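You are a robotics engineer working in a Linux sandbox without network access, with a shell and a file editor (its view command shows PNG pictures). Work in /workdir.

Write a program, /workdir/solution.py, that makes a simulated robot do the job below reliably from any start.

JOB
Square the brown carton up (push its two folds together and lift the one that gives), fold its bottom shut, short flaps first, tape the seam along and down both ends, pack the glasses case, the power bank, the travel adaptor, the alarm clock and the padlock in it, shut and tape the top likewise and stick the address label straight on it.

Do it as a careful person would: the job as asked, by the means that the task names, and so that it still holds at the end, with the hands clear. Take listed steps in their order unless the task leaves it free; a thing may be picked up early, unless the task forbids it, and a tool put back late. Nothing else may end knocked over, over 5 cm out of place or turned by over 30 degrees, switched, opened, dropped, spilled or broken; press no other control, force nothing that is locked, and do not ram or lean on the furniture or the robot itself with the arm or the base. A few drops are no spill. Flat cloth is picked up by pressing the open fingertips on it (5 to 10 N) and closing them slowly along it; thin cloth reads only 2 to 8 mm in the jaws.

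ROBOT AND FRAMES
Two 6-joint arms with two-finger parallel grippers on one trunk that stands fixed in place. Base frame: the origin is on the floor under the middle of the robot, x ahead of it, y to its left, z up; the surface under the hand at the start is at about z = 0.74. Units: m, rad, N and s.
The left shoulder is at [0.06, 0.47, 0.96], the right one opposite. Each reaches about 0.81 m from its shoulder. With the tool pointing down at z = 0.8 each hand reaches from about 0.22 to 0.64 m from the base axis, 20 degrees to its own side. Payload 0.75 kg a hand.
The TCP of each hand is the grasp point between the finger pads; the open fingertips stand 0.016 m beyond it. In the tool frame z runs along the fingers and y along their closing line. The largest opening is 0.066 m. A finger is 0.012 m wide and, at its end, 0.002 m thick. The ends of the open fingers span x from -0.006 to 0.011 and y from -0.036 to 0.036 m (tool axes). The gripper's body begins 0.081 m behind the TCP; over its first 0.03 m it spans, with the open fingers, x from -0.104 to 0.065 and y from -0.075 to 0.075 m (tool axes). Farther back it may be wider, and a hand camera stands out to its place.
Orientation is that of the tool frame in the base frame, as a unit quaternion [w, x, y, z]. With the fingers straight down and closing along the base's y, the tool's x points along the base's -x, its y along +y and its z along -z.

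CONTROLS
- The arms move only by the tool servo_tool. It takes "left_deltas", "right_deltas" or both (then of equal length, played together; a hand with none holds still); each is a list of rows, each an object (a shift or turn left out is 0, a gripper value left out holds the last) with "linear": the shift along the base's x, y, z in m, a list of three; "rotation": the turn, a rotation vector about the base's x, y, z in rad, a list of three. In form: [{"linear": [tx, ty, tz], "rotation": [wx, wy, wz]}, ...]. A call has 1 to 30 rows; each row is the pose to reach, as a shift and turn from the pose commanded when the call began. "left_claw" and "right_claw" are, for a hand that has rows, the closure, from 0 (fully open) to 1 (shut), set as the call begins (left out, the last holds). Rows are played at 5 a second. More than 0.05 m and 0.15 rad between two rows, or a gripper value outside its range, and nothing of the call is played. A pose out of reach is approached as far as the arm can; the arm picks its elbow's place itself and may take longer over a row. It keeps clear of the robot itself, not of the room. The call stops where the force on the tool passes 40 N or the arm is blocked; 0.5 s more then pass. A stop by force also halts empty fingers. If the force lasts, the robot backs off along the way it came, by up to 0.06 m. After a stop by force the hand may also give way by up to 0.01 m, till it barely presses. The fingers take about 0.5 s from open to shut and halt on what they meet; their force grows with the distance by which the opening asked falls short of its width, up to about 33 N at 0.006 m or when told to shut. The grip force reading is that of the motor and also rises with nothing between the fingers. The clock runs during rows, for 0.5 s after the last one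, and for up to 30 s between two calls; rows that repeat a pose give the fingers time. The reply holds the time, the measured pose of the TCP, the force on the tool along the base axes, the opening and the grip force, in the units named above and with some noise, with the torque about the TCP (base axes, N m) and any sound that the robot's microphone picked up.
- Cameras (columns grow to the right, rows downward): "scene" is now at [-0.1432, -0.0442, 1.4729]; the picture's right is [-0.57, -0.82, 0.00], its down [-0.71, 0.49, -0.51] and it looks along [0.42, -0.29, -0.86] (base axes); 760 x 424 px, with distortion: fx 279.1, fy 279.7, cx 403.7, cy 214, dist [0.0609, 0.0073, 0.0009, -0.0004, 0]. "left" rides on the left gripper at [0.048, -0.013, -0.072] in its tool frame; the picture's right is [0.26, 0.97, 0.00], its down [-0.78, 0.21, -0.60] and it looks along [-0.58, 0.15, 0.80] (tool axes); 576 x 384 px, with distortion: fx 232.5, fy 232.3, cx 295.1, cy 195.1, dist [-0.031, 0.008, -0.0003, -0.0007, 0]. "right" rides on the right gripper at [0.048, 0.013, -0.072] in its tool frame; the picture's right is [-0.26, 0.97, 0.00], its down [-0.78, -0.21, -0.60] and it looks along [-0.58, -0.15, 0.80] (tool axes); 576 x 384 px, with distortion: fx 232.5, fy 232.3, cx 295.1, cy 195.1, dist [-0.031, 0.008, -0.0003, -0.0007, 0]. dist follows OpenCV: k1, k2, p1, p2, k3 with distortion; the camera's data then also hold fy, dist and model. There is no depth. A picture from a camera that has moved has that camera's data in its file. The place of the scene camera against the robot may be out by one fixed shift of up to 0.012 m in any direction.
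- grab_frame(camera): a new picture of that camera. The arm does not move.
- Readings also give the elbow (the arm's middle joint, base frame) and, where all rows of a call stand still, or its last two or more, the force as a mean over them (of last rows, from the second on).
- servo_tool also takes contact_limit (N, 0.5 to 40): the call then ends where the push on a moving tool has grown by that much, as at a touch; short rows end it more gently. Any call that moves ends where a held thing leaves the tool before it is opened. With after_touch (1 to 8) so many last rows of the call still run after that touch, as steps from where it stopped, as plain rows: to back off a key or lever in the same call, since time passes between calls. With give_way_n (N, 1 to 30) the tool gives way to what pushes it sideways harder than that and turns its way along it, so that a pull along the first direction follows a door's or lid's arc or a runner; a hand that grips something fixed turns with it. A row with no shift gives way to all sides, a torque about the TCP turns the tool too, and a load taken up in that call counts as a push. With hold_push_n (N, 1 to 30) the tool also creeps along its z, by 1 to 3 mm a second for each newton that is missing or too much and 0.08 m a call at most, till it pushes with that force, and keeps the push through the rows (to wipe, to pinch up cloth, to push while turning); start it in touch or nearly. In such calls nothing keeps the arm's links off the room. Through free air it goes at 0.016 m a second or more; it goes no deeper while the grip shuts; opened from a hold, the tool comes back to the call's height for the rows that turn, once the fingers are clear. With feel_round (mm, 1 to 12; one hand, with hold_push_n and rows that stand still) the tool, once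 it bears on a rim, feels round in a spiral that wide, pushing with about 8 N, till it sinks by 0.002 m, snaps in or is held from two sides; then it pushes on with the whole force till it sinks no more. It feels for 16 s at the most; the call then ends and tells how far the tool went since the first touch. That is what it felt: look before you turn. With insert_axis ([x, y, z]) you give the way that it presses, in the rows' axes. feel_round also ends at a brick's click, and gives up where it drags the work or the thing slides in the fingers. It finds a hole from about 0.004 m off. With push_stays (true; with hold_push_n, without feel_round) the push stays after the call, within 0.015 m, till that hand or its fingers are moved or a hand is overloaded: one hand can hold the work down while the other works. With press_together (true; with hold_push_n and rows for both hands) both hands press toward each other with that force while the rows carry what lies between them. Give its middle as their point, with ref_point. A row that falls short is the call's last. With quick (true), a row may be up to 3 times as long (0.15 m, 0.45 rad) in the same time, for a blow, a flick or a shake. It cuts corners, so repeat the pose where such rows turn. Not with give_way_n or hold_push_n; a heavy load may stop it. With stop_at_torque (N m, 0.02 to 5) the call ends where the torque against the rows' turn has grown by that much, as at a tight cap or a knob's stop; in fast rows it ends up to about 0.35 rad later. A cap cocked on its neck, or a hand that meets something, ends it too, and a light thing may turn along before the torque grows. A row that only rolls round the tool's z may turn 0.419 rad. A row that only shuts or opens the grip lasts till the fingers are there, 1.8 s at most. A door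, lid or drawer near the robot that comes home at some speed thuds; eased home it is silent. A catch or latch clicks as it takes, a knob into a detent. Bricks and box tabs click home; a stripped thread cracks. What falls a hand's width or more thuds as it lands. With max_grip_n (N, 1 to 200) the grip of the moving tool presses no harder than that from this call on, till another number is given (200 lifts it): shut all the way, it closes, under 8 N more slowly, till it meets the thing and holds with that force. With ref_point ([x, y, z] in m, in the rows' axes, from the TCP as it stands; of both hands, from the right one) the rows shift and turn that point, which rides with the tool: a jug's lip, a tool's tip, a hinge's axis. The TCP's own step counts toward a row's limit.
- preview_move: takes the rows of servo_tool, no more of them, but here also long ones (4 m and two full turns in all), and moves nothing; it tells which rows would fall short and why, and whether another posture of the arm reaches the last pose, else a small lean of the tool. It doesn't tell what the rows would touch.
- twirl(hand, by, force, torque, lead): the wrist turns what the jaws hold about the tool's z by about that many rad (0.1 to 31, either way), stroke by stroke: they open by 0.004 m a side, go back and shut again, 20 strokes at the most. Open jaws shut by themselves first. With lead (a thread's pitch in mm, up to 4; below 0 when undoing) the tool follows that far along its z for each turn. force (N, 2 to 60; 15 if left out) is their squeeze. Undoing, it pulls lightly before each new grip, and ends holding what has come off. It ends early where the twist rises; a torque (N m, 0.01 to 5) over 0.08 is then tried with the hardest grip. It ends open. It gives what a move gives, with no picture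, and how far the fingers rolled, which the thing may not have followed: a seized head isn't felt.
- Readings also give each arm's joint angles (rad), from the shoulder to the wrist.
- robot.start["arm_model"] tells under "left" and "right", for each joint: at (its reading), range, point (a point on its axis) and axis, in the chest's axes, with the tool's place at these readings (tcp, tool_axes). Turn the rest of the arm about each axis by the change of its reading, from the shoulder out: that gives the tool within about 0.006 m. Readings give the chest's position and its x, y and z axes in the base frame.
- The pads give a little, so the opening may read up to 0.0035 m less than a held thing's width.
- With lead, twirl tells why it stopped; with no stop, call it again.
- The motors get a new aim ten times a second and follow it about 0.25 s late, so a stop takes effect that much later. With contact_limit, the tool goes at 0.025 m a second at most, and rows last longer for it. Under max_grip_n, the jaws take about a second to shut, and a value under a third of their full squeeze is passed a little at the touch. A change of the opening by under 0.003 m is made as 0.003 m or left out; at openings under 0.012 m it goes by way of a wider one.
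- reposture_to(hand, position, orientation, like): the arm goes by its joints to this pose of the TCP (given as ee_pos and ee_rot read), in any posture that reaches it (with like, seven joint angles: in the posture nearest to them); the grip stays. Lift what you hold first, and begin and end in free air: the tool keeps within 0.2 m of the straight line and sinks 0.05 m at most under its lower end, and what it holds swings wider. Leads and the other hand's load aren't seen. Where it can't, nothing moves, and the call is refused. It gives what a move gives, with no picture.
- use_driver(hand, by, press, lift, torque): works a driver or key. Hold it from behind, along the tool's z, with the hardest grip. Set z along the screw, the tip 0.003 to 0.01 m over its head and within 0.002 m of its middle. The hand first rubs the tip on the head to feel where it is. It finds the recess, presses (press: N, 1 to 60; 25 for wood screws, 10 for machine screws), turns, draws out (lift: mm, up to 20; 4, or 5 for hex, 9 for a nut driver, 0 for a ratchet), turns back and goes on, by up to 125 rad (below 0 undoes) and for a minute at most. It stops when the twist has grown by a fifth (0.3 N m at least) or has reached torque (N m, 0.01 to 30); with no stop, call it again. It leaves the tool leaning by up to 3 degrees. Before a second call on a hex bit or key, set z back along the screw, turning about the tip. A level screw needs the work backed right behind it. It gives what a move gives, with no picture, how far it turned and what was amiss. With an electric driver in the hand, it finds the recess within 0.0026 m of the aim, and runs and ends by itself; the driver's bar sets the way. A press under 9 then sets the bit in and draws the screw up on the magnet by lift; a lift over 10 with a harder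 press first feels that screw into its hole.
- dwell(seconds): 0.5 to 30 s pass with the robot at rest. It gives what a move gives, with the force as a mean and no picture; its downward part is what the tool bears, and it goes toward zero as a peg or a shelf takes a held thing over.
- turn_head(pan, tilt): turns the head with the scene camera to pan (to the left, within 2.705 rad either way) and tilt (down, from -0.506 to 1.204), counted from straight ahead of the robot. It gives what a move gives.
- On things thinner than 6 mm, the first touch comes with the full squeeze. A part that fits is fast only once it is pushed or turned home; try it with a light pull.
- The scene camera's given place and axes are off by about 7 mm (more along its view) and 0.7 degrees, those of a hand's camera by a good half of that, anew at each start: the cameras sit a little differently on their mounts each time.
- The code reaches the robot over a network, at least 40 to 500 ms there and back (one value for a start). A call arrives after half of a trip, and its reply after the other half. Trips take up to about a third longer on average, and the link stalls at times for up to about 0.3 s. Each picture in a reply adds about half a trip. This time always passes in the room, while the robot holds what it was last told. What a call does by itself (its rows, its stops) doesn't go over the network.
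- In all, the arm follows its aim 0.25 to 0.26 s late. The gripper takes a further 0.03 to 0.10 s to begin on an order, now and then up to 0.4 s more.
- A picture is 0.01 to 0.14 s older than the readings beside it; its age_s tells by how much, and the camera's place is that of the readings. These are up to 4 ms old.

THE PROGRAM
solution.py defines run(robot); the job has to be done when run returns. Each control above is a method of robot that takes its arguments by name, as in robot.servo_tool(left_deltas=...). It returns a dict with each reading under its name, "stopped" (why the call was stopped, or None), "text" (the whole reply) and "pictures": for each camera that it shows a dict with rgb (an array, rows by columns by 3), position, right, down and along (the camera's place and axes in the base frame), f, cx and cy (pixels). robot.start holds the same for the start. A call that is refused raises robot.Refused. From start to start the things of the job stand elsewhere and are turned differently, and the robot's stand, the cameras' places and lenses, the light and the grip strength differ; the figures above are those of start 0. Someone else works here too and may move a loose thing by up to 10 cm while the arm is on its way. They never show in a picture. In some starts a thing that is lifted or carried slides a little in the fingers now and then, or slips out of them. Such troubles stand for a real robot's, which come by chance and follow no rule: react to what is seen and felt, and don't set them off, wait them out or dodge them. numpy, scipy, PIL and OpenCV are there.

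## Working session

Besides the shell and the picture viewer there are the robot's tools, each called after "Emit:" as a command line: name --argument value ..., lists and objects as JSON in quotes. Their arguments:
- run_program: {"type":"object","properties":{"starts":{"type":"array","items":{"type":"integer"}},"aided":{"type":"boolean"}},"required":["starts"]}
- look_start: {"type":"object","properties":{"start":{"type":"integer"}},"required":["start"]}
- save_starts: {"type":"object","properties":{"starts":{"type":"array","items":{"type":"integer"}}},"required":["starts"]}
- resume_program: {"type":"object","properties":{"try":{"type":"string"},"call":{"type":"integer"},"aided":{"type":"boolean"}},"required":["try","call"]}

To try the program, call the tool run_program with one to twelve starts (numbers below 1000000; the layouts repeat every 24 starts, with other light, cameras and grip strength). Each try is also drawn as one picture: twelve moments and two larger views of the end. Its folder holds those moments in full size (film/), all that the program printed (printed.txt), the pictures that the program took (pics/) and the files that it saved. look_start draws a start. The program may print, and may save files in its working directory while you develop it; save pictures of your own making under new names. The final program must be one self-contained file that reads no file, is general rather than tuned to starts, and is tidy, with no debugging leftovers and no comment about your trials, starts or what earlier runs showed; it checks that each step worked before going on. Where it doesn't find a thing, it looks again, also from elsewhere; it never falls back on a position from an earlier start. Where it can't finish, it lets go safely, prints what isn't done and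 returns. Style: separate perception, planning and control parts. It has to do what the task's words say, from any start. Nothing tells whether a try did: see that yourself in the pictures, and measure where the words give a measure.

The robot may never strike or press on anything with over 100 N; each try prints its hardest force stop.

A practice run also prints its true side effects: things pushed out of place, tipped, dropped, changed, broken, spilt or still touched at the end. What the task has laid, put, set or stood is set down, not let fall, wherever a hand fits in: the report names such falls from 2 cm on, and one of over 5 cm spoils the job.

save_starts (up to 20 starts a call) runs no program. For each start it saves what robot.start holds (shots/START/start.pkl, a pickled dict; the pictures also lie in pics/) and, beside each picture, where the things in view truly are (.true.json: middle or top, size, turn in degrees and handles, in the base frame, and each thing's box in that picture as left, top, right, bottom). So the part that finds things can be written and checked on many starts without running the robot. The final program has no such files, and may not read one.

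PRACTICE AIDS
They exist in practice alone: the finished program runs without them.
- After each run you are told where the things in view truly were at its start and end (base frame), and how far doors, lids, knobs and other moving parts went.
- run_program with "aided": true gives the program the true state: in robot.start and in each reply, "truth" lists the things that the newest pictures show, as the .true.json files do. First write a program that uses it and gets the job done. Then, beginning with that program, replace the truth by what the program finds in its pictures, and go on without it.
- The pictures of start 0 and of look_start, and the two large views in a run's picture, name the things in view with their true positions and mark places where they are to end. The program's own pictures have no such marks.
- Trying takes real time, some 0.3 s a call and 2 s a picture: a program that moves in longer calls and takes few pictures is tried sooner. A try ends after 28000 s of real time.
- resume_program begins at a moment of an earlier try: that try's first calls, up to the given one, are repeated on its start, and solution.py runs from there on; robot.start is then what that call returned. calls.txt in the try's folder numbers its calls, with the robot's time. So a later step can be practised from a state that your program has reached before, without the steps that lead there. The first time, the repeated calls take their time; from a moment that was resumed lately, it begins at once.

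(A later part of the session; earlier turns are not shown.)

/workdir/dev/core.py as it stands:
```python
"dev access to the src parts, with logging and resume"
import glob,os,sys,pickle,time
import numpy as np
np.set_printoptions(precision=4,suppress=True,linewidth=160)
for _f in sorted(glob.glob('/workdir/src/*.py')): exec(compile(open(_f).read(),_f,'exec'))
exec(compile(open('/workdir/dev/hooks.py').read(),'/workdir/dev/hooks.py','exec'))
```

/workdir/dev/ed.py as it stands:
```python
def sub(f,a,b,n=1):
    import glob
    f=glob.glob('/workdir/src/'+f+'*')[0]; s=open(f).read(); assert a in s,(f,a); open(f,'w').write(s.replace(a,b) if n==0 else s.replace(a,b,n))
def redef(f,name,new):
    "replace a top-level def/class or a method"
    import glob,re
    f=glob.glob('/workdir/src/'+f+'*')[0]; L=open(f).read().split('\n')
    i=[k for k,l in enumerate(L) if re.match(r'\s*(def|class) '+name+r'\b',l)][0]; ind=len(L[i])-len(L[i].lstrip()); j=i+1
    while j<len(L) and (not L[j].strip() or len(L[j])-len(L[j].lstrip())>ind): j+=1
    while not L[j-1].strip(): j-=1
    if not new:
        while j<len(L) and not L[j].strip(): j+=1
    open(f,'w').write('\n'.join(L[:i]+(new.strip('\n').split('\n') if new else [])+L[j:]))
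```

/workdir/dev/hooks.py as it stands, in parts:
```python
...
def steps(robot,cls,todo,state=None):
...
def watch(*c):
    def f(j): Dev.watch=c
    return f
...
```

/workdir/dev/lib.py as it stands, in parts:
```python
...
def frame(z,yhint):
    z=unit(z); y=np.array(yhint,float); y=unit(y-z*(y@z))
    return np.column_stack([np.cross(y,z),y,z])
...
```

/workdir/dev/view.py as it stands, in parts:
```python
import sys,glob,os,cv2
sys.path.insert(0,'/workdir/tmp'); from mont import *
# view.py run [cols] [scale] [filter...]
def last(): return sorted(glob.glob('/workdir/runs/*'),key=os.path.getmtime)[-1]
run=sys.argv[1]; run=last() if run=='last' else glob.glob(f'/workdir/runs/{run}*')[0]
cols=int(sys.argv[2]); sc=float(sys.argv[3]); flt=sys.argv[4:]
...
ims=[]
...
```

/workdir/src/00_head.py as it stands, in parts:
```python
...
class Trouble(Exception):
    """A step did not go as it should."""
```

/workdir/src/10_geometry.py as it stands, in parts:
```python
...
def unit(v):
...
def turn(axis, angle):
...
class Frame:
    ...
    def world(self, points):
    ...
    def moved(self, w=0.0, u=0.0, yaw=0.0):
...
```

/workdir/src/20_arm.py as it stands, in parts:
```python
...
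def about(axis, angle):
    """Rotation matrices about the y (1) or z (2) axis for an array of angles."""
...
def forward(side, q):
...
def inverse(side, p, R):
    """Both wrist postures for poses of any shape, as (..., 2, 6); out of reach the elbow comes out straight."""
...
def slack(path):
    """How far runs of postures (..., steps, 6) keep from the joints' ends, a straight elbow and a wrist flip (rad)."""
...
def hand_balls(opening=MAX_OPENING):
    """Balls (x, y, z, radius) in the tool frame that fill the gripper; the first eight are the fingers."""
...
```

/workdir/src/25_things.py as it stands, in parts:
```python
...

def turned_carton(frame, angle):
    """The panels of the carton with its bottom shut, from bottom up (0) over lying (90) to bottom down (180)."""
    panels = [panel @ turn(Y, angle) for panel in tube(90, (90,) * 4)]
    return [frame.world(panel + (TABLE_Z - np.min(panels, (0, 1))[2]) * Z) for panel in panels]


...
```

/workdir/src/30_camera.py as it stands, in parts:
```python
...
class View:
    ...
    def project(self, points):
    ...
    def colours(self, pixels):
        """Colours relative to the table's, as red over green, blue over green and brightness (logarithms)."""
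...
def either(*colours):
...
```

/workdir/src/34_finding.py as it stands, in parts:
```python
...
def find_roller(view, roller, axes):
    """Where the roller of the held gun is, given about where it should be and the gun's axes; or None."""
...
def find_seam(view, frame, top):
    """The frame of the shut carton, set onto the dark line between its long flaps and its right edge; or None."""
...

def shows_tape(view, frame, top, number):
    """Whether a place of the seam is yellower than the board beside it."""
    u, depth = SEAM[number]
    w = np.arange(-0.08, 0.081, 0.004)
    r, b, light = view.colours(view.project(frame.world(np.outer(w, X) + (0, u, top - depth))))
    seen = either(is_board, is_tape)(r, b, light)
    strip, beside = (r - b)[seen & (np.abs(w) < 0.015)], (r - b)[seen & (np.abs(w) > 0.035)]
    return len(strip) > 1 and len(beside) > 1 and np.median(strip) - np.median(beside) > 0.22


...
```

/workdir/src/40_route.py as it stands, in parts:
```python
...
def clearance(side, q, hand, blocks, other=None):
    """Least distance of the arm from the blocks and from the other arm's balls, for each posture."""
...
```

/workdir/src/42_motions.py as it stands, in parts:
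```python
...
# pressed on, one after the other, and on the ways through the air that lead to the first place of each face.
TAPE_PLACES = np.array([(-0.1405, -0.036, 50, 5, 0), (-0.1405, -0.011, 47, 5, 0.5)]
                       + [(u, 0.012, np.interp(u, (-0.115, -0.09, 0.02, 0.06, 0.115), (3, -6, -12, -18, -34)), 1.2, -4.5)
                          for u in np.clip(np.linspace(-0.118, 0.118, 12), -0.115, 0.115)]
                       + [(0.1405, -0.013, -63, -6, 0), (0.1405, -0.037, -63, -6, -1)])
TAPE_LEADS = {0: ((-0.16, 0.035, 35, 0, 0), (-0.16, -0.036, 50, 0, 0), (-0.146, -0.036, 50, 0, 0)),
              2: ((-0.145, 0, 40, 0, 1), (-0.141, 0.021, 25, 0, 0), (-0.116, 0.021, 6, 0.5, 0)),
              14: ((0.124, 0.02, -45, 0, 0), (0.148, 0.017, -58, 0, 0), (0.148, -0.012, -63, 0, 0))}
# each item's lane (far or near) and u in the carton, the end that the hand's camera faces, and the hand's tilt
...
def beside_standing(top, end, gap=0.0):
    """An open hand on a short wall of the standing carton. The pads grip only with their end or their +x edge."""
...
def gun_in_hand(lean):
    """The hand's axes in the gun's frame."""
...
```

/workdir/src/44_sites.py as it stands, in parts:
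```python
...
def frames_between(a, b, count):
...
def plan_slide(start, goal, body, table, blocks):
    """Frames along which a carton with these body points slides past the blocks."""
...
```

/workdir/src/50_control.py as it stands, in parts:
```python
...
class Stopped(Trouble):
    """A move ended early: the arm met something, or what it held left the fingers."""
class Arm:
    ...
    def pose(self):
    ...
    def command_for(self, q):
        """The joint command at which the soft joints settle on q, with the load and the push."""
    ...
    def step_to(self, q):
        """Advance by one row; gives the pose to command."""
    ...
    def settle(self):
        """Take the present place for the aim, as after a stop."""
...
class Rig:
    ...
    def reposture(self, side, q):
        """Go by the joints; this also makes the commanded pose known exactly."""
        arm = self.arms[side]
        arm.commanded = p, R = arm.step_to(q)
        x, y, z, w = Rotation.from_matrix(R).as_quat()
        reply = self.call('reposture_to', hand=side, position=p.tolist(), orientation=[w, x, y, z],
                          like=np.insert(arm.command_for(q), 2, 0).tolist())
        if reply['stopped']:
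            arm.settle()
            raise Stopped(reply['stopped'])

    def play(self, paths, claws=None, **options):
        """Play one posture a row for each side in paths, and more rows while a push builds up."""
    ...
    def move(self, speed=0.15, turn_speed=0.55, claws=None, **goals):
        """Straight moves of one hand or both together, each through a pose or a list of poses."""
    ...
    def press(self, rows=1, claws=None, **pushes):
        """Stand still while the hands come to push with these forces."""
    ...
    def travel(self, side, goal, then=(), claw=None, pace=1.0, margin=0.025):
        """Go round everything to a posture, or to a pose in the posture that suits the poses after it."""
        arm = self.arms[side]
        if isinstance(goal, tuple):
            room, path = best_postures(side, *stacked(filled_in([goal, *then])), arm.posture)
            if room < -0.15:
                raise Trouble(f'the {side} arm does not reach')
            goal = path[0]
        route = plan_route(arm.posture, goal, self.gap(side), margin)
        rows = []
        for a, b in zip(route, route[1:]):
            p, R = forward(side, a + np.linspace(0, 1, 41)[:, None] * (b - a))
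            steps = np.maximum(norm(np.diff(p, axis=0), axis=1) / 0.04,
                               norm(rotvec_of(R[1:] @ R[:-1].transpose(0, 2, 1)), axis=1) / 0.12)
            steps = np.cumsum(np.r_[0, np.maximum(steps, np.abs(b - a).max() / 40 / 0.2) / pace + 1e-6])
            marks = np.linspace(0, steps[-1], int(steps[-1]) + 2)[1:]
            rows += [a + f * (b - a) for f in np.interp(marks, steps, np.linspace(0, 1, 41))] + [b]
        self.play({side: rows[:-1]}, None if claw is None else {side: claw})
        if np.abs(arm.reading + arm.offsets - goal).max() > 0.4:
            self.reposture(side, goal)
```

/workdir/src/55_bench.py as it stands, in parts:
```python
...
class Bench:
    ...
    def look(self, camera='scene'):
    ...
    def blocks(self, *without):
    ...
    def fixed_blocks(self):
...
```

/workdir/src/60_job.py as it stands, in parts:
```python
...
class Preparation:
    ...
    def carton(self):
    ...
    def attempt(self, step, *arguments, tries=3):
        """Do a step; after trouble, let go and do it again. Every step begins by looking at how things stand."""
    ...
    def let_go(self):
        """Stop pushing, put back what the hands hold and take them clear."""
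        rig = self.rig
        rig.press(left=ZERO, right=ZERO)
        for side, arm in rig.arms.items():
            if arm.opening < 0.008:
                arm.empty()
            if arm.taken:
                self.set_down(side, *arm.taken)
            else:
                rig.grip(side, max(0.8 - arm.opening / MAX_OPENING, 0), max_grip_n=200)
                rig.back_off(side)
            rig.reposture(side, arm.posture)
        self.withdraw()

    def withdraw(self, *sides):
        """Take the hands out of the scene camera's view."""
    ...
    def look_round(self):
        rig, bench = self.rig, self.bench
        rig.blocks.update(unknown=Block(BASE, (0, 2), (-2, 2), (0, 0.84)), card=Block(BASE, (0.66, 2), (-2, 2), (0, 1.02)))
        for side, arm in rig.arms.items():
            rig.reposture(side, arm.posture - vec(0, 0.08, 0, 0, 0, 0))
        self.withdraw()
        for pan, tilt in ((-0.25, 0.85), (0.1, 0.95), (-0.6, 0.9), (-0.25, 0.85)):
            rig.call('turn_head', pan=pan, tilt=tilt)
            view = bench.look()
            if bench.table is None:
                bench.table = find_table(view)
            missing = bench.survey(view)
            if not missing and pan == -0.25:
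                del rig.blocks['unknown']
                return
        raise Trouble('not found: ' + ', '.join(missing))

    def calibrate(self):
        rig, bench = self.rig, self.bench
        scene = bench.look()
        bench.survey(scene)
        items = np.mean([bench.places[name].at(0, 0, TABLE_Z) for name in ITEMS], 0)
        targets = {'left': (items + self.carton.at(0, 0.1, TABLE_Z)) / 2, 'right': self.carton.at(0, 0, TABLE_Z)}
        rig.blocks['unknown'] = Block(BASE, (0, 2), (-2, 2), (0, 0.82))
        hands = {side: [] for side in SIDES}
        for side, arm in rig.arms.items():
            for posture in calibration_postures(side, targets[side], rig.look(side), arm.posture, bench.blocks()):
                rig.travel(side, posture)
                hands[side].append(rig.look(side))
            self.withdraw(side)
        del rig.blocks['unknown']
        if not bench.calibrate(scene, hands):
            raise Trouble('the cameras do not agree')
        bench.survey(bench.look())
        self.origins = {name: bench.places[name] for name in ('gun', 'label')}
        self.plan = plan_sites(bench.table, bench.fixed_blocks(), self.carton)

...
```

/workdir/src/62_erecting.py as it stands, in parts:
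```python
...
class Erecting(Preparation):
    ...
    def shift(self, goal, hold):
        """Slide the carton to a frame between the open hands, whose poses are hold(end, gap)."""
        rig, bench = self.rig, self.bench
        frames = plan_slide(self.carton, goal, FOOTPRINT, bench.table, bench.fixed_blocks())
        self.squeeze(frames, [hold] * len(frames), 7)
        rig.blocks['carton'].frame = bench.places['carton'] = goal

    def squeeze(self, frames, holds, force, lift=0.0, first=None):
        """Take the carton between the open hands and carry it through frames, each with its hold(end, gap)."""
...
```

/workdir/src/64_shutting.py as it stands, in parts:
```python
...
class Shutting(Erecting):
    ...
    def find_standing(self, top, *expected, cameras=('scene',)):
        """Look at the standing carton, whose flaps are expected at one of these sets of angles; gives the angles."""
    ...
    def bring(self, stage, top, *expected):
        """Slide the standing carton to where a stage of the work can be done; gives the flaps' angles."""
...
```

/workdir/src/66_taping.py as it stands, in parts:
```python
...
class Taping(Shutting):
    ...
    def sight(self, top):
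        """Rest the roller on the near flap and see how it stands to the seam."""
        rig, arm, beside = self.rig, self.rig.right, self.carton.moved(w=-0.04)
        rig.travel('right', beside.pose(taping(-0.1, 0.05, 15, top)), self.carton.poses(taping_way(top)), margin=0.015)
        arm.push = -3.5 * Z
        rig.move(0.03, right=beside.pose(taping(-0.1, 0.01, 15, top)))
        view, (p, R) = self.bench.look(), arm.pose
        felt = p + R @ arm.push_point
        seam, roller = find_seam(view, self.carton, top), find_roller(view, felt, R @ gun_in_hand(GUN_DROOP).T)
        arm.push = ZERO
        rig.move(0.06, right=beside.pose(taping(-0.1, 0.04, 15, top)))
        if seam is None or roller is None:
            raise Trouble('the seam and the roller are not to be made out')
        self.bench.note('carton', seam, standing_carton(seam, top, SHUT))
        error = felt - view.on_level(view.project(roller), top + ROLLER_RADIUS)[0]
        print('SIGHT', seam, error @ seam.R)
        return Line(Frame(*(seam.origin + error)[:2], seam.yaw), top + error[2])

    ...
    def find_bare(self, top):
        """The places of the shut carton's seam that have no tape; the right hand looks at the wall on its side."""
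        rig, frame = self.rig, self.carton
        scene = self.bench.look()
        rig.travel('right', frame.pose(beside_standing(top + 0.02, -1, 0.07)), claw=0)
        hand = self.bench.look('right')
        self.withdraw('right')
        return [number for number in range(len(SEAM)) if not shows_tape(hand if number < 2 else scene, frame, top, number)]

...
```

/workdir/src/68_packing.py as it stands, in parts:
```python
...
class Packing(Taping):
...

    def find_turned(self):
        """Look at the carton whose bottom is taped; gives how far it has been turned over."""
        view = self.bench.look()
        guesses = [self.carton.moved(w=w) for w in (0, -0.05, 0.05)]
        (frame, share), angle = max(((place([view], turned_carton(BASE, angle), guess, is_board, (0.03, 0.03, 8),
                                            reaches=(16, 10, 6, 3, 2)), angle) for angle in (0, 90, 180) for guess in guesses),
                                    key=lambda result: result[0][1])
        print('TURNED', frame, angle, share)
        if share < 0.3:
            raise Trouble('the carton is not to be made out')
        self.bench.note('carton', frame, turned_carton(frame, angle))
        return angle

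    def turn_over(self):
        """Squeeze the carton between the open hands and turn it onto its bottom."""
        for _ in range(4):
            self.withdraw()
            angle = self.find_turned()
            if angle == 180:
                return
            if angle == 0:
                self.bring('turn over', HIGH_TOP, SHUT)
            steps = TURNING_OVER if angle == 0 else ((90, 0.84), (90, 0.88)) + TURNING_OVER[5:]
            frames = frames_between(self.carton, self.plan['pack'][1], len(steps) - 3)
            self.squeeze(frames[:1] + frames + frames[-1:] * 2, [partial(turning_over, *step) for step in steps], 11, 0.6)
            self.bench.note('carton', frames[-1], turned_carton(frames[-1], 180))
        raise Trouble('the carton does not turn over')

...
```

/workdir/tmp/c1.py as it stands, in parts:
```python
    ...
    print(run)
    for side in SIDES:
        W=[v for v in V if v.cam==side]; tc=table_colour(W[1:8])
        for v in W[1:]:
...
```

View /workdir/tmp/v.png

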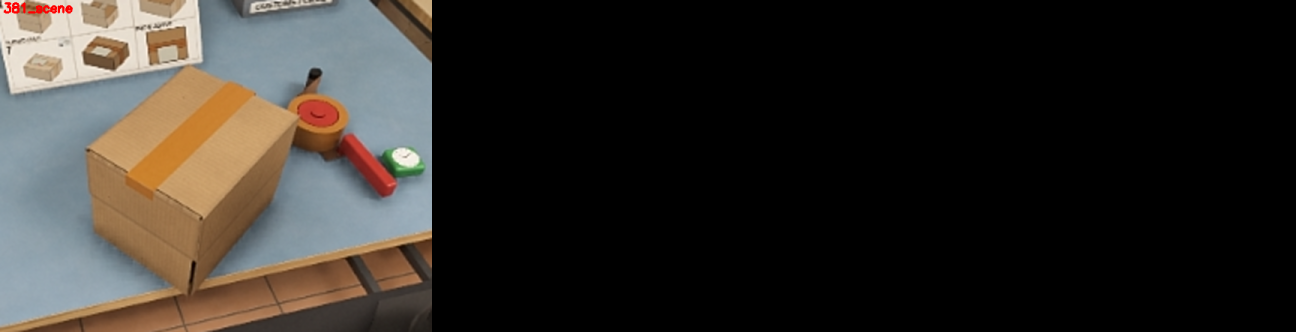

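```bash
cd /workdir; cat > tmp/e.py <<'E'
import sys; sys.path.insert(0,'dev')
from ed import *
redef('46','calibration_postures','''
def viewing_postures(view, target, facing, distances, blocks):
    """Postures in which the hand camera that took this view sees a point of a surface that faces this way."""
    p0, R0 = forward(view.side, view.reading)
    eye, ray = R0.T @ (view.told[0] - p0), R0.T @ view.told[1] @ unit(vec(0, -0.15, 1))
    limits = np.c_[(-180, 5, -180, distances[0]), (180, 100, 180, distances[1])]
    head, pitch, roll, distance = np.random.default_rng(1).uniform(*limits.T, (6000, 4)).T
    R = about(2, rad(head)) @ about(1, rad(90 + pitch)) @ about(2, rad(roll))
    p = target - (R @ ray) * distance[:, None] - R @ eye
    keep = (p[:, 2] > 0.89) & (p[:, 2] < 1.1) & (p[:, 0] > 0.25) & (R @ ray @ facing < -0.55)
    q = inverse(view.side, p[keep], R[keep]).reshape(-1, 6)
    q = q[(slack(q[:, None]) > 0.2) & (clearance(view.side, q, hand_balls(), blocks) > 0.04)]
    if not len(q):
        raise Trouble(f'the {view.side} camera gets no good view')
    return q[np.argsort(norm((q - view.reading) * JOINT_WEIGHTS, axis=1))]


def calibration_postures(view, target, blocks, count=7):
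    """A tour of postures, as different as may be, from which a hand camera sees a point on the table."""
    q = viewing_postures(view, target, Z, (0.2, 0.42), blocks)
    chosen = [0]
    while len(chosen) < count:
        chosen.append(norm((q[:, None] - q[chosen]) * JOINT_WEIGHTS, axis=-1).min(1).argmax())
    tour = [view.reading]
    while chosen:
        tour.append(q[chosen.pop(np.abs(q[chosen] - tour[-1]).sum(1).argmin())])
    return tour[1:]
''')
sub('46',"def viewing_postures","""# ======================================================================== planning: where to look from

JOINT_WEIGHTS = vec(1, 2, 2, 1, 1, 0.4)


def viewing_postures""")
sub('60',"""        for side, arm in rig.arms.items():
            for posture in calibration_postures(side, targets[side], rig.look(side), arm.posture, bench.blocks()):""","""        for side in SIDES:
            for posture in calibration_postures(rig.look(side), targets[side], bench.blocks()):""")
sub('66',"""        rig.travel('right', frame.pose(beside_standing(top + 0.02, -1, 0.07)), claw=0)
""","""        wall = frame.at(0, -HALF_U, top - 0.02)
        rig.travel('right', viewing_postures(rig.look('right'), wall, -frame.U, (0.18, 0.3), self.bench.blocks())[0])
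""")
sub('42',"[(-0.1405, -0.036, 50, 5, 0), (-0.1405, -0.011, 47, 5, 0.5)]","[(-0.1405, -0.03, 50, 5, 0), (-0.1405, -0.005, 47, 5, 0.5)]")
sub('42',"[(0.1405, -0.013, -63, -6, 0), (0.1405, -0.037, -63, -6, -1)]","[(0.1405, -0.006, -63, -6.5, 0), (0.1405, -0.025, -63, -6.5, 0)]")
sub('42',"(-0.16, -0.036, 50, 0, 0), (-0.146, -0.036, 50, 0, 0))","(-0.16, -0.03, 50, 0, 0), (-0.146, -0.03, 50, 0, 0))")
sub('42',"(0.148, -0.012, -63, 0, 0)","(0.148, -0.006, -63, 0, 0)")
E
python3 tmp/e.py; cat > solution.py <<'E'
import sys; sys.path.insert(0,'/workdir/dev')
from core import *
def ini(j): j.packed=[]
def tape(j): j.attempt(j.tape_shut,HIGH_TOP,'tape bottom',tries=1)
def run(robot): steps(robot,Packing,[ini,watch('scene'),tape,'turn_over',watch(),'pack',fin],(104,378))
E
```

```text
(no output)
```

Emit:
resume_program --try "104_start14" --call 378 --aided true

```text
start 14: the program ran to its end; ended at 1002 s after 70 calls; force stops 0; side effects: none; picture: runs/106_start14/film.png
truly, at the start (base frame, m): brown carton middle [0.497, -0.145, 0.742], turned -90.0 degrees; glasses case middle [0.437, 0.213, 0.757], turned -2.0 degrees; brown carton inside top [0.455, -0.145, 0.841], turned -90.0 degrees; power bank middle [0.427, 0.128, 0.751], turned 3.0 degrees; travel adaptor middle [0.559, 0.03, 0.759], turned -88.0 degrees; alarm clock middle [0.487, 0.043, 0.752], turned -95.0 degrees; padlock middle [0.41, 0.307, 0.749], turned -45.0 degrees; address label middle [0.63, 0.168, 0.815], turned -90.0 degrees; brown carton left bottom flap middle [0.403, -0.117, 0.749], turned to 0.0 degrees (shut 90.0, open 0.0); brown carton front bottom flap middle [0.399, -0.145, 0.742], turned to 0.0 degrees (shut 90.0, open 0.0); label feeder middle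 [0.648, 0.168, 0.777], turned -90.0 degrees; brown carton left wall middle [0.497, -0.117, 0.749], turned to 2.0 degrees (shut 90.0, open 0.0); brown carton back bottom flap middle [0.399, -0.34, 0.752], turned to 0.0 degrees (shut 90.0, open 0.0); brown carton right bottom flap middle [0.403, -0.368, 0.745], turned to -0.0 degrees (shut 90.0, open 0.0)
truly, at the end (base frame, m): brown carton middle [0.331, -0.308, 0.886], turned -60.0 degrees; glasses case middle [0.437, 0.213, 0.757], turned -2.0 degrees; brown carton inside top [0.418, -0.259, 0.929], turned -60.0 degrees; power bank middle [0.503, 0.319, 0.751], turned 0.0 degrees; travel adaptor middle [0.613, 0.315, 0.759], turned -153.0 degrees; alarm clock middle [0.44, -0.67, 0.752], turned -97.0 degrees; padlock middle [0.41, 0.307, 0.749], turned -45.0 degrees; address label middle [0.63, 0.168, 0.815], turned -90.0 degrees; brown carton front bottom flap middle [0.374, -0.283, 0.935], turned to 90.0 degrees (shut 90.0, open 0.0)
truly, parts that move: brown carton left bottom flap turns from 90 (shut) to 0 (open) degrees: 0 at the start, 0 to 89.9 on the way, 89.8 at the end; brown carton front bottom flap turns from 90 (shut) to 0 (open) degrees: 0 at the start, 0 to 90.1 on the way, 90 at the end; brown carton left wall turns from 90 (shut) to 0 (open) degrees: 2 at the start, 2 to 90.2 on the way, 90.2 at the end; brown carton back bottom flap turns from 90 (shut) to 0 (open) degrees: 0 at the start, 0 to 90.1 on the way, 90 at the end; brown carton right bottom flap turns from 90 (shut) to 0 (open) degrees: -0 at the start, -0 to 89.9 on the way, 89.8 at the end; brown carton front top flap turns from 90 (shut) to 0 (open) degrees: 1.2 at the start, 1.1 to 1.2 on the way, 1.1 at the end; brown carton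 right wall turns from 90 (shut) to 0 (open) degrees: 90.2 at the start, 90.2 to 90.2 on the way, 90.2 at the end; brown carton right top flap turns from 90 (shut) to 0 (open) degrees: -0 at the start, -0 to -0 on the way, -0 at the end
```

```bash
cd /workdir; dev/tsum 106 | tail -n 44; python3 dev/view.py 106 3 0.75 c:330,100,590,300 _right 381 43 44
```

```text
 STEP ini 378
 STEP f 378
 STEP tape 378
[380] r e=[ 0 -1 -1] op=0.066 FIT 381 (0.4344, -0.2573, 36.6) [90.2 89.8 90. 89.2 90.2] 0.87 | T [0.353, -0.319, 0.886] yaw 36.0 tilt 90 frontB=90.1
[386] r e=[ 1 -1 2] op=0.066 BARE [15]
[388] r e=[ 0 -1 1] op=0.066 FIT 389 (0.4346, -0.2573, 36.6) [90.2 88. 90. 89.2 90.1] 0.87 | T [0.353, -0.319, 0.886] yaw 36.0 tilt 90 frontB=90.1
[413] r e=[-1 -1 2] op=0.066 FIT 414 (0.4193, -0.2557, 30.1) [90.2 87. 90. 89. 90.1] 0.83 | T [0.331, -0.308, 0.886] yaw 30.0 tilt 90 frontB=90 rightB=89.8 right=90.2
[427] r e=[-1 1 0] op=0.022 G roller [ 49. -423. 850.] box (0.4180, -0.2590, 30.0) z 0.929 
[430] r e=[0 1 5] op=0.0223 G roller [-40. -91. 947.] box (0.4180, -0.2590, 30.0) z 0.929 
[433] r e=[-1 0 4] op=0.022 G roller [-41. -95. 974.] box (0.4180, -0.2590, 30.0) z 0.929 
 tape_shut: the seam and the roller are not to be made out
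[435] r e=[-1 0 4] op=0.022 G roller [-43. -96. 974.] box (0.4180, -0.2590, 30.0) z 0.929 
[441] r e=[-1 -1 2] op=0.022 G roller [ 52. -427. 772.] box (0.4180, -0.2590, 30.0) z 0.929 
[448] r e=[2 0 0] op=0.066 FAILED 448 else: s(j)
 File "solution.py", line 4, in tape
 File "/workdir/src/60_job.py", line 20, in attempt
 File "/workdir/src/66_taping.py", line 122, in tape_shut
 File "/workdir/src/66_taping.py", line 45, in sight
 core.Trouble: the seam and the roller are not to be made out
 
/workdir/runs/106_start14 10
```

View /workdir/tmp/v.png

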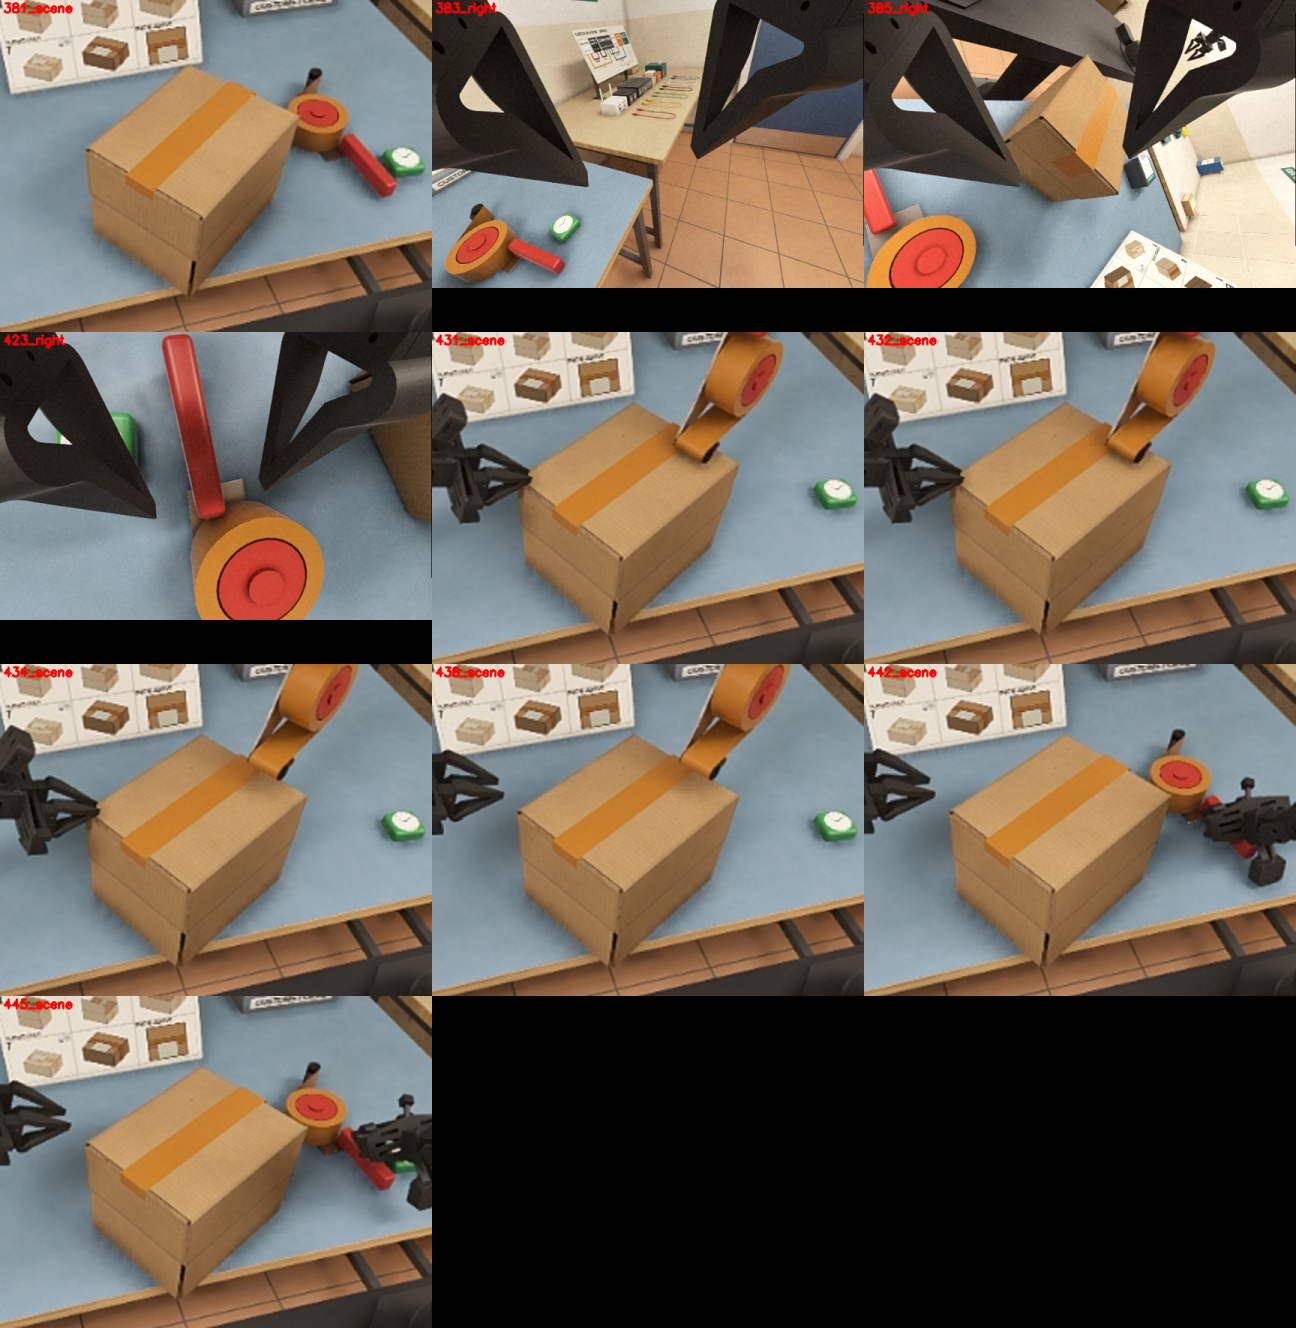

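```bash
cd /workdir; cat > tmp/e.py <<'E'
import sys; sys.path.insert(0,'dev')
from ed import *
sub('66',"""        seam, roller = find_seam(view, self.carton, top), find_roller(view, felt, R @ gun_in_hand(GUN_DROOP).T)
""","""        seam = find_seam(view, self.carton, top) or self.carton
        roller = find_roller(view, felt, R @ gun_in_hand(GUN_DROOP).T)
""")
sub('66',"""        if seam is None or roller is None:
            raise Trouble('the seam and the roller are not to be made out')""","""        if roller is None:
            raise Trouble('the roller is not to be made out')""")
E
python3 tmp/e.py
```

```text
(no output)
```

Emit:
resume_program --try "104_start14" --call 378 --aided true

```text
start 14: the program ran to its end; ended at 1069 s after 105 calls; force stops 1, the hardest at 40 N; side effects: none; picture: runs/107_start14/film.png
truly, at the start (base frame, m): brown carton middle [0.497, -0.145, 0.742], turned -90.0 degrees; glasses case middle [0.437, 0.213, 0.757], turned -2.0 degrees; brown carton inside top [0.455, -0.145, 0.841], turned -90.0 degrees; power bank middle [0.427, 0.128, 0.751], turned 3.0 degrees; travel adaptor middle [0.559, 0.03, 0.759], turned -88.0 degrees; alarm clock middle [0.487, 0.043, 0.752], turned -95.0 degrees; padlock middle [0.41, 0.307, 0.749], turned -45.0 degrees; address label middle [0.63, 0.168, 0.815], turned -90.0 degrees; brown carton left bottom flap middle [0.403, -0.117, 0.749], turned to 0.0 degrees (shut 90.0, open 0.0); brown carton front bottom flap middle [0.399, -0.145, 0.742], turned to 0.0 degrees (shut 90.0, open 0.0); label feeder middle [0.648, 0.168, 0.777], turned -90.0 degrees; brown carton left wall middle [0.497, -0.117, 0.749], turned to 2.0 degrees (shut 90.0, open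 0.0); brown carton back bottom flap middle [0.399, -0.34, 0.752], turned to 0.0 degrees (shut 90.0, open 0.0); brown carton right bottom flap middle [0.403, -0.368, 0.745], turned to -0.0 degrees (shut 90.0, open 0.0)
truly, at the end (base frame, m): brown carton middle [0.332, -0.307, 0.886], turned -60.0 degrees; glasses case middle [0.437, 0.213, 0.757], turned -2.0 degrees; brown carton inside top [0.418, -0.258, 0.929], turned -60.0 degrees; power bank middle [0.503, 0.319, 0.751], turned 0.0 degrees; travel adaptor middle [0.613, 0.315, 0.759], turned -153.0 degrees; alarm clock middle [0.44, -0.67, 0.752], turned -97.0 degrees; padlock middle [0.41, 0.307, 0.749], turned -45.0 degrees; address label middle [0.63, 0.168, 0.815], turned -90.0 degrees; brown carton right wall middle [0.48, -0.368, 0.886], turned to 90.2 degrees (shut 90.0, open 0.0); brown carton left wall middle [0.355, -0.148, 0.886], turned to 90.2 degrees (shut 90.0, open 0.0); brown carton right top flap middle [0.48, -0.368, 0.793], turned to -0.0 degrees (shut 90.0, open 0.0); brown carton left top flap middle [0.355, -0.148, 0.793], turned to -0.0 degrees (shut 90.0, open 0.0); brown carton right bottom flap middle [0.456, -0.325, 0.931], turned to 89.8 degrees (shut 90.0, open 0.0); brown carton left bottom flap middle [0.38, -0.191, 0.931], turned to 89.8 degrees (shut 90.0, open 0.0); red tape gun middle [0.531, -0.566, 0.769], turned 5.0 degrees; brown carton front bottom flap middle [0.375, -0.283, 0.935], turned to 89.9 degrees (shut 90.0, open 0.0)
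truly, parts that move: brown carton left bottom flap turns from 90 (shut) to 0 (open) degrees: 0 at the start, 0 to 89.9 on the way, 89.8 at the end; brown carton front bottom flap turns from 90 (shut) to 0 (open) degrees: 0 at the start, 0 to 90.1 on the way, 89.9 at the end; brown carton left wall turns from 90 (shut) to 0 (open) degrees: 2 at the start, 2 to 90.2 on the way, 90.2 at the end; brown carton back bottom flap turns from 90 (shut) to 0 (open) degrees: 0 at the start, 0 to 90.1 on the way, 90 at the end; brown carton right bottom flap turns from 90 (shut) to 0 (open) degrees: -0 at the start, -0 to 89.9 on the way, 89.8 at the end; brown carton front top flap turns from 90 (shut) to 0 (open) degrees: 1.2 at the start, 1.1 to 1.2 on the way, 1.1 at the end; brown carton right wall turns from 90 (shut) to 0 (open) degrees: 90.2 at the start, 90.2 to 90.2 on the way, 90.2 at the end; brown carton right top flap turns from 90 (shut) to 0 (open) degrees: -0 at the start, -0 to -0 on the way, -0 at the end
```

```bash
cd /workdir; dev/tsum 107 | tail -n 36; tail -n 25 runs/107*/log.txt | grep -B1 -A1 stopped; python3 dev/view.py 107 3 0.6 c:330,100,590,300 46 47 48
```

```text
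 STEP ini 378
 STEP f 378
 STEP tape 378
[380] r e=[ 0 -1 -1] op=0.066 FIT 381 (0.4344, -0.2573, 36.6) [90.2 89.8 90. 89.2 90.2] 0.87 | T [0.353, -0.319, 0.886] yaw 36.0 tilt 90 frontB=90.1
[386] r e=[ 1 -1 2] op=0.066 BARE [15]
[388] r e=[ 0 -1 1] op=0.066 FIT 389 (0.4346, -0.2573, 36.6) [90.2 88. 90. 89.2 90.1] 0.87 | T [0.353, -0.319, 0.886] yaw 36.0 tilt 90 frontB=90.1
[413] r e=[ 0 -1 2] op=0.066 FIT 414 (0.4192, -0.2552, 30.1) [90. 88.8 90. 89.1 90.1] 0.82 | T [0.331, -0.307, 0.886] yaw 30.0 tilt 90 frontB=90 rightB=89.8 right=90.2
[427] r e=[-2 1 -2] op=0.022 G roller [ 48. -422. 850.] box (0.4180, -0.2580, 30.0) z 0.929 
[430] r e=[ 0 -1 4] op=0.022 G roller [ -45. -101. 947.] box (0.4180, -0.2580, 30.0) z 0.929 
[433] r e=[-1 -1 3] op=0.022 G roller [ -47. -102. 977.] box (0.4180, -0.2580, 30.0) z 0.929 
 SIGHT (0.4192, -0.2552, 30.1) [0.0077 0.0023 0.0016]
[436] r e=[0 0 0] op=0.022 G roller [ -0. 113. 985.] box (0.4180, -0.2580, 30.0) z 0.929 
[438] r e=[-1 0 2] op=0.022 G roller [ -3. 125. 957.] box (0.4192, -0.2552, 30.1) z 0.929 old
[440] r e=[-1 -3 2] op=0.022 G roller [ -3. 148. 955.] box (0.4180, -0.2580, 30.0) z 0.929 
[442] r e=[-1 -2 1] op=0.022 G roller [ -3. 148. 931.] box (0.4180, -0.2580, 30.0) z 0.929 
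[444] r e=[ 1 -4 -1] op=0.0223 >> 444 heard: rip G roller [ -6. 140. 907.] box (0.4180, -0.2580, 30.0) z 0.929 
 STUCK [ 0.1405 -0.025 ] 0 1
[446] r e=[-1 1 -1] op=0.0223 G roller [ -2. 183. 906.] box (0.4192, -0.2552, 30.1) z 0.929 old
[448] r e=[-1 -1 0] op=0.0223 >> 448 heard: snap G roller [ -5. 181. 993.] box (0.4192, -0.2552, 30.1) z 0.929 old
[450] r e=[0 0 1] op=0.0223 G roller [ 3. 8. 1037.] box (0.4180, -0.2580, 30.0) z 0.929 
 G roller [ 3. 8. 1037.] box (0.4180, -0.2580, 30.0) z 0.929 
[457] r e=[1 0 4] op=0.022 G roller [ 49. -427. 769.] box (0.4180, -0.2580, 30.0) z 0.929 
[463] r e=[ 1 -1 1] op=0.066 FIT 464 (0.4193, -0.2553, 30.1) [90.1 87.7 90. 89. 90.1] 0.81 | T [0.332, -0.307, 0.886] yaw 30.0 tilt 90 frontB=89.9
[469] r e=[ 0 -2 0] op=0.066 BARE []
 STEP turn_over 469
[471] r e=[ 0 -2 0] op=0.066 TURNED (0.3739, -0.2798, 30.3) 90 0.8333333333333334
[474] r e=[ 3 -11 25] op=0.066 >> 474 stopped in row 19 (right hand): the force on the tool passed its limit at 40 N (the readings are from after the stop); the commanded pose is now the m
 turn_over: stopped in row 19 (right hand): the force on the tool passed its limit at 40 N (the readings are from after the stop); the commanded pose is now the measured one
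[481] r e=[-10 17 -23] op=0.066 FAILED 483 File "/workdir/dev/hooks.py", line 24, in g
 File "/workdir/src/50_control.py", line 125, in reposture
 like=np.insert(arm.command_for(q), 2, 0).tolist())
 File "/workdir/dev/hooks.py", line 5, in _logged
 Dev.n+=1; r=_call(s,control,**a); Dev.clock=r.get('clock',Dev.clock)
 File "/workdir/src/50_control.py", line 95, in call
 core.Trouble: reposture_to was refused: it found no way there; nothing moved
 
[474 t=1059] r p=[ 0.471 -0.444  0.865] e=[  3 -11  25] re=[-3 -1 -1] f=[ 6 -1  2] op=0.066
   >> 474 stopped in row 19 (right hand): the force on the tool passed its limit at 40 N (the readings are from after the stop); the commanded pose is now the m
turn_over: stopped in row 19 (right hand): the force on the tool passed its limit at 40 N (the readings are from after the stop); the commanded pose is now the measured one
[475 t=1060] l p=[ 0.298 -0.119  0.848] e=[11  4  8] re=[1 0 1] f=[-2  3 -1] op=0.066
/workdir/runs/107_start14 9
```

View /workdir/tmp/v.png

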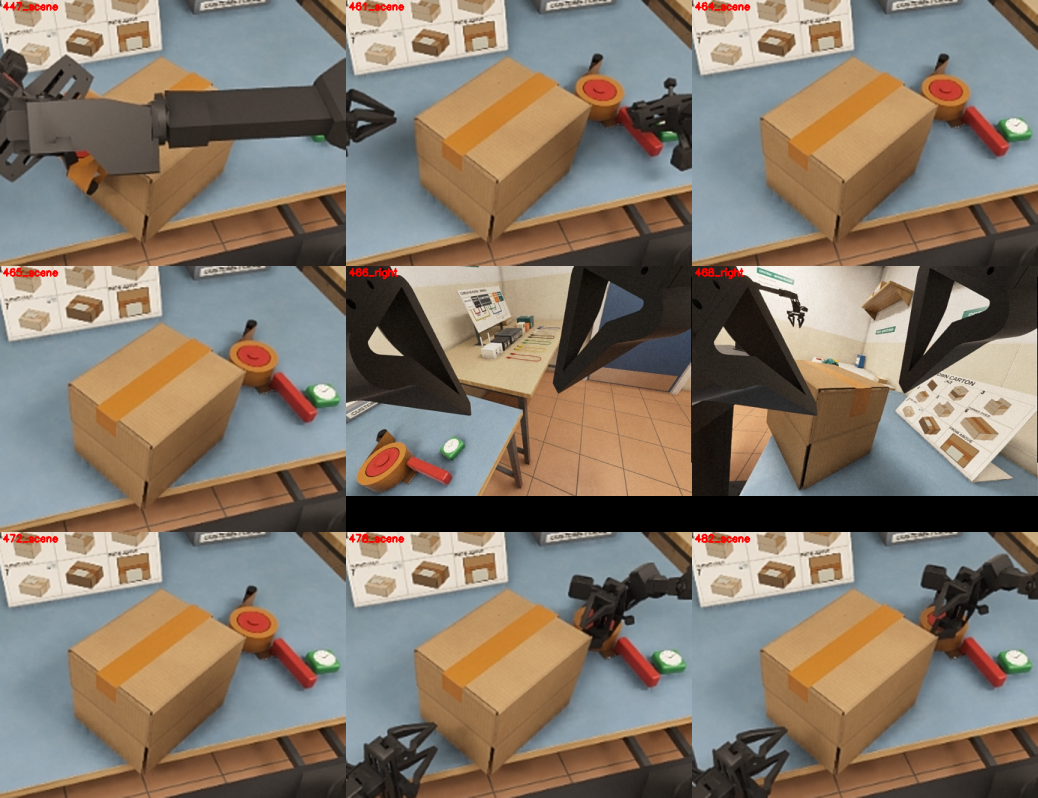

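```bash
cd /workdir; cat > tmp/e.py <<'E'
import sys; sys.path.insert(0,'dev')
from ed import *
redef('34','shows_tape','''
def shows_tape(view, frame, top, number, turned=0):
    """Whether a place of the seam is yellower than the board beside it; the tall carton may be turned over by an angle."""
    u, depth = SEAM[number]
    w, middle = np.arange(-0.08, 0.081, 0.004), (TABLE_Z + top) / 2 * Z
    points = middle + (np.outer(w, X) + (0, u, top - depth) - middle) @ turn(Y, turned)
    r, b, light = view.colours(view.project(frame.world(points)))
    seen = either(is_board, is_tape)(r, b, light)
    strip, beside = (r - b)[seen & (np.abs(w) < 0.015)], (r - b)[seen & (np.abs(w) > 0.035)]
    return len(strip) > 1 and len(beside) > 1 and np.median(strip) - np.median(beside) > 0.22
''')
redef('25','turned_carton','')
redef('68','find_turned','''
    def find_turned(self):
        """How far the carton has been turned over. Its outline is the same every way up, so the tape has to tell."""
        self.withdraw()
        self.find_standing(HIGH_TOP, SHUT)
        view = self.bench.look()
        for angle in (180, 0, 90):
            if shows_tape(view, self.carton, HIGH_TOP, -1, angle):
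                print('TURNED', angle)
                return angle
        raise Trouble('the tape on the carton is not to be seen')
''')
redef('68','turn_over','''
    def turn_over(self):
        """Squeeze the carton between the open hands and turn it onto its bottom."""
        for _ in range(4):
            angle = self.find_turned()
            if angle == 180:
                return
            if angle == 0:
                self.bring('turn over', HIGH_TOP, SHUT)
            steps = TURNING_OVER if angle == 0 else ((90, 0.84), (90, 0.88)) + TURNING_OVER[5:]
            frames = frames_between(self.carton.moved(w=-0.05 * sin(angle)), self.plan['pack'][1], len(steps) - 3)
            self.squeeze(frames[:1] + frames + frames[-1:] * 2, [partial(turning_over, *step) for step in steps], 11, 0.6)
        raise Trouble('the carton does not turn over')
''')
sub('62',"""        rig.blocks['carton'].frame = bench.places['carton'] = goal
""","")
sub('62',"""        rig, bench = self.rig, self.bench
        frames = plan_slide(self.carton, goal, FOOTPRINT, bench.table, bench.fixed_blocks())""","""        frames = plan_slide(self.carton, goal, FOOTPRINT, self.bench.table, self.bench.fixed_blocks())""")
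sub('62',"""        rig.press(left=ZERO, right=ZERO)
        rig.move(0.04, **{side: frames[-1]""","""        rig.blocks['carton'].frame = self.bench.places['carton'] = frames[-1]
        rig.press(left=ZERO, right=ZERO)
        rig.move(0.04, **{side: frames[-1]""")
sub('50',"""            goal = path[0]
""","""            goal = path[0]
        if clearance(side, goal, arm.balls, [block for name, block in self.blocks.items() if name != 'carton']) < -0.008:
            raise Trouble(f'there is no room for the {side} hand')
""")
sub('50',"""        arm.commanded = p, R = arm.step_to(q)
""","""        p, R = forward(side, arm.command_for(q))
""")
sub('50',"""        if reply['stopped']:
            arm.settle()
            raise Stopped(reply['stopped'])

    def play""","""        arm.posture, arm.commanded = q, (p, R)
        if reply['stopped']:
            arm.settle()
            raise Stopped(reply['stopped'])

    def play""")
sub('60',"""            rig.reposture(side, arm.posture)
        self.withdraw()""","""        self.withdraw()
        for side in SIDES:
            rig.reposture(side, AWAY)""")
E
python3 tmp/e.py; sed -n 60,121p src/20_arm.py; cat src/40_route.py;  cat > solution.py <<'E'
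import sys; sys.path.insert(0,'/workdir/dev')
from core import *
def run(robot): steps(robot,Packing,[watch('scene'),'turn_over',watch(),'pack',fin],(107,469))
E
```

```text
def follow(pairs, q):
    """From pairs of postures (..., steps, 2, 6), those that follow on q without a jump."""
    path = []
    for pair in np.moveaxis(pairs, -3, 0):
        first, second = pair[..., 0, :], pair[..., 1, :]
        q = np.where(np.abs(first - q).sum(-1, keepdims=True) < np.abs(second - q).sum(-1, keepdims=True), first, second)
        path.append(q)
    return np.stack(path, -2)


def slack(path):
    """How far runs of postures (..., steps, 6) keep from the joints' ends, a straight elbow and a wrist flip (rad)."""
    room = np.minimum(np.minimum(path - JOINT_LOW, JOINT_HIGH - path).min(-1), path[..., 2] - ELBOW_BENT).min(-1)
    return np.minimum(room, 1.6 - 2 * np.abs(np.diff(path, axis=-2)).max((-1, -2), initial=0))


def joint_torques(side, q, loads):
    """Torques from loads given as (point, force, number of joints that bear it)."""
    elbow, wrist, _, axes = chain(side, q)
    directions = np.array([R[:, a] for R, a in zip(axes, (2, 1, 1, 2, 1, 2))]) * JOINT_SIGN[side][:, None]
    pivots = np.array([SHOULDER[side], SHOULDER[side], elbow, wrist, wrist, wrist])
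    torques = np.zeros(6)
    for point, force, n in loads:
        torques[:n] += (np.cross(point - pivots[:n], force) * directions[:n]).sum(1)
    return torques


def own_weight(side, q):
    elbow, wrist, _, axes = chain(side, q)
    masses = ((0.8, 0.3 * SHOULDER[side] + 0.7 * elbow, 2), (0.32, 0.65 * elbow + 0.35 * wrist, 3),
              (0.41, 0.17 * elbow + 0.83 * wrist, 4), (0.115, wrist + axes[5][:, 2] * 0.047, 5),
              (0.55, wrist + axes[5] @ vec(-0.012, 0, 0.1), 6))
    return joint_torques(side, q, [(point, -9.81 * mass * Z, n) for mass, point, n in masses])


def tip_at(point, R, tip=FINGERTIP):
    """The pose that puts the middle of the fingertips at a point."""
    return point - R @ tip, R


def hand_balls(opening=MAX_OPENING):
    """Balls (x, y, z, radius) in the tool frame that fill the gripper; the first eight are the fingers."""
    fingers = [(x, s * (opening / 2 + y), z, r) for x, y, z, r in
               ((0.004, 0.001, 0.011, 0.005), (0.003, 0.005, -0.004, 0.008),
                (0.002, 0.011, -0.024, 0.014), (0.0, 0.011, -0.05, 0.022)) for s in (1, -1)]
    rail = [(0, y, -0.093, 0.02) for y in (-0.058, -0.03, 0, 0.03, 0.058)]
    cameras = [(-0.082, 0, -0.105, 0.028), (-0.045, 0, -0.12, 0.02), (0.05, 0.01, -0.085, 0.017),
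               (0.05, -0.01, -0.085, 0.017)]
    motors = [(0, 0, -0.13, 0.035), (0, 0, -0.165, 0.035), (0, 0, -0.2, 0.038)]
    return np.array(fingers + rail + cameras + motors)


def arm_balls(side, q, hand):
    """Centres (..., balls, 3) and radii of the balls that fill a whole arm."""
    elbow, wrist, tcp, axes = chain(side, q)
    links = [elbow + f * (wrist - elbow) for f in (0, 0.2, 0.4, 0.6, 0.8)]
    links += [elbow + f * (SHOULDER[side] - elbow) for f in (0.2, 0.4)]
    centres = np.concatenate([tcp[..., None, :] + hand[:, :3] @ axes[5].swapaxes(-1, -2), np.stack(links, -2)], -2)
    return centres, np.r_[hand[:, 3], [0.04] * len(links)]


# ======================================================================== planning

JOINT_REACH = vec(0.5, 0.5, 0.4, 0.15, 0.2, 0.1)      # about how far the hand goes per rad of each joint
ROBOT_BODY = [Block(BASE, (-0.5, 0.18), (-0.59, 0.59), (0, 0.835))] + [
    Block(Frame(0.06, y, 0), (-0.07, 0.06), (-0.06, 0.06), (0, 1.0)) for y in (0.47, -0.47)]


def clearance(side, q, hand, blocks, other=None):
    """Least distance of the arm from the blocks and from the other arm's balls, for each posture."""
    centres, radii = arm_balls(side, q, hand)
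    gaps = np.min([block.distance(centres) for block in blocks], 0) - radii
    if other is not None:
        apart = norm(centres[..., None, :] - other[0], axis=-1) - other[1]
        gaps = np.minimum(gaps, apart.min(-1) - radii)
    return gaps.min(-1)


def filled_in(poses, step=0.03, angle=0.12):
    """The straight ways between poses, cut into short steps."""
    dense = [poses[0]]
    for a, b in zip(poses, poses[1:]):
        n = int(separation(a, b, step, angle)) + 1
        dense += between(a, b, np.arange(1, n + 1) / n)
    return dense


def best_postures(side, p, R, now=None):
    """For motions given as poses (..., steps), the slack and the postures with the better of the two wrist postures."""
    pairs = inverse(side, p, R)
    paths = follow(pairs[..., None, :, :, :], pairs[..., 0, :, :])
    room = slack(paths)
    merit = room if now is None else np.minimum(room, 0.15) - 0.002 * np.abs(paths[..., 0, :] - now).sum(-1)
    first = merit[..., 0] > merit[..., 1]
    return np.where(first, room[..., 0], room[..., 1]), np.where(first[..., None, None], paths[..., 0, :, :], paths[..., 1, :, :])


def plan_route(start, goal, gap, margin):
    """Postures from start to goal whose joining lines keep gap(postures) above the margin."""
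    ends = np.array([start, goal])
    gaps_at_ends = gap(ends)

    def free(q):
        away = norm((q[:, None] - ends) * JOINT_REACH, axis=-1)
        return gap(q) > np.minimum(margin, (gaps_at_ends - 0.002 + 0.2 * away).min(1))

    def line_is_free(a, b):
        n = int(norm((b - a) * JOINT_REACH) / 0.012) + 2
        return free(a + np.linspace(0, 1, n)[:, None] * (b - a)).all()

    if line_is_free(start, goal):
        return ends
    random = np.random.default_rng(0)
    nodes, tested = ends, {(0, 1): False}
    for spread in (0.12, 0.25, 0.4, 0.6, 0.9):
        along = np.clip(random.uniform(-0.4, 1.4, (90, 1)), 0, 1)
        noise = random.normal(size=(90, 6)) * vec(0.6, 1, 1, 0.7, 1, 0.5) - vec(0, 0.8, 0, 0, 0, 0)
        new = np.clip(start + along * (goal - start) + spread * noise, JOINT_LOW + 0.1, JOINT_HIGH - 0.1)
        new = new[new[:, 2] > ELBOW_BENT]
        nodes = np.r_[nodes, new[free(new)]]
        cost = norm((nodes[:, None] - nodes) * JOINT_REACH, axis=-1) + 0.05
        for (i, j), is_free in tested.items():
            if not is_free:
                cost[i, j] = cost[j, i] = np.inf
        for _ in range(250):
            length, previous = dijkstra(cost, indices=1, return_predecessors=True)
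            if not np.isfinite(length[0]):
                break
            route = [0]
            while route[-1] != 1:
                route.append(previous[route[-1]])
            for i, j in zip(route, route[1:]):
                edge = min(i, j), max(i, j)
                if edge not in tested:
                    tested[edge] = line_is_free(nodes[i], nodes[j])
                if not tested[edge]:
                    cost[i, j] = cost[j, i] = np.inf
                    break
            else:
                return nodes[route]
    raise Trouble('the arm finds no free way')
```

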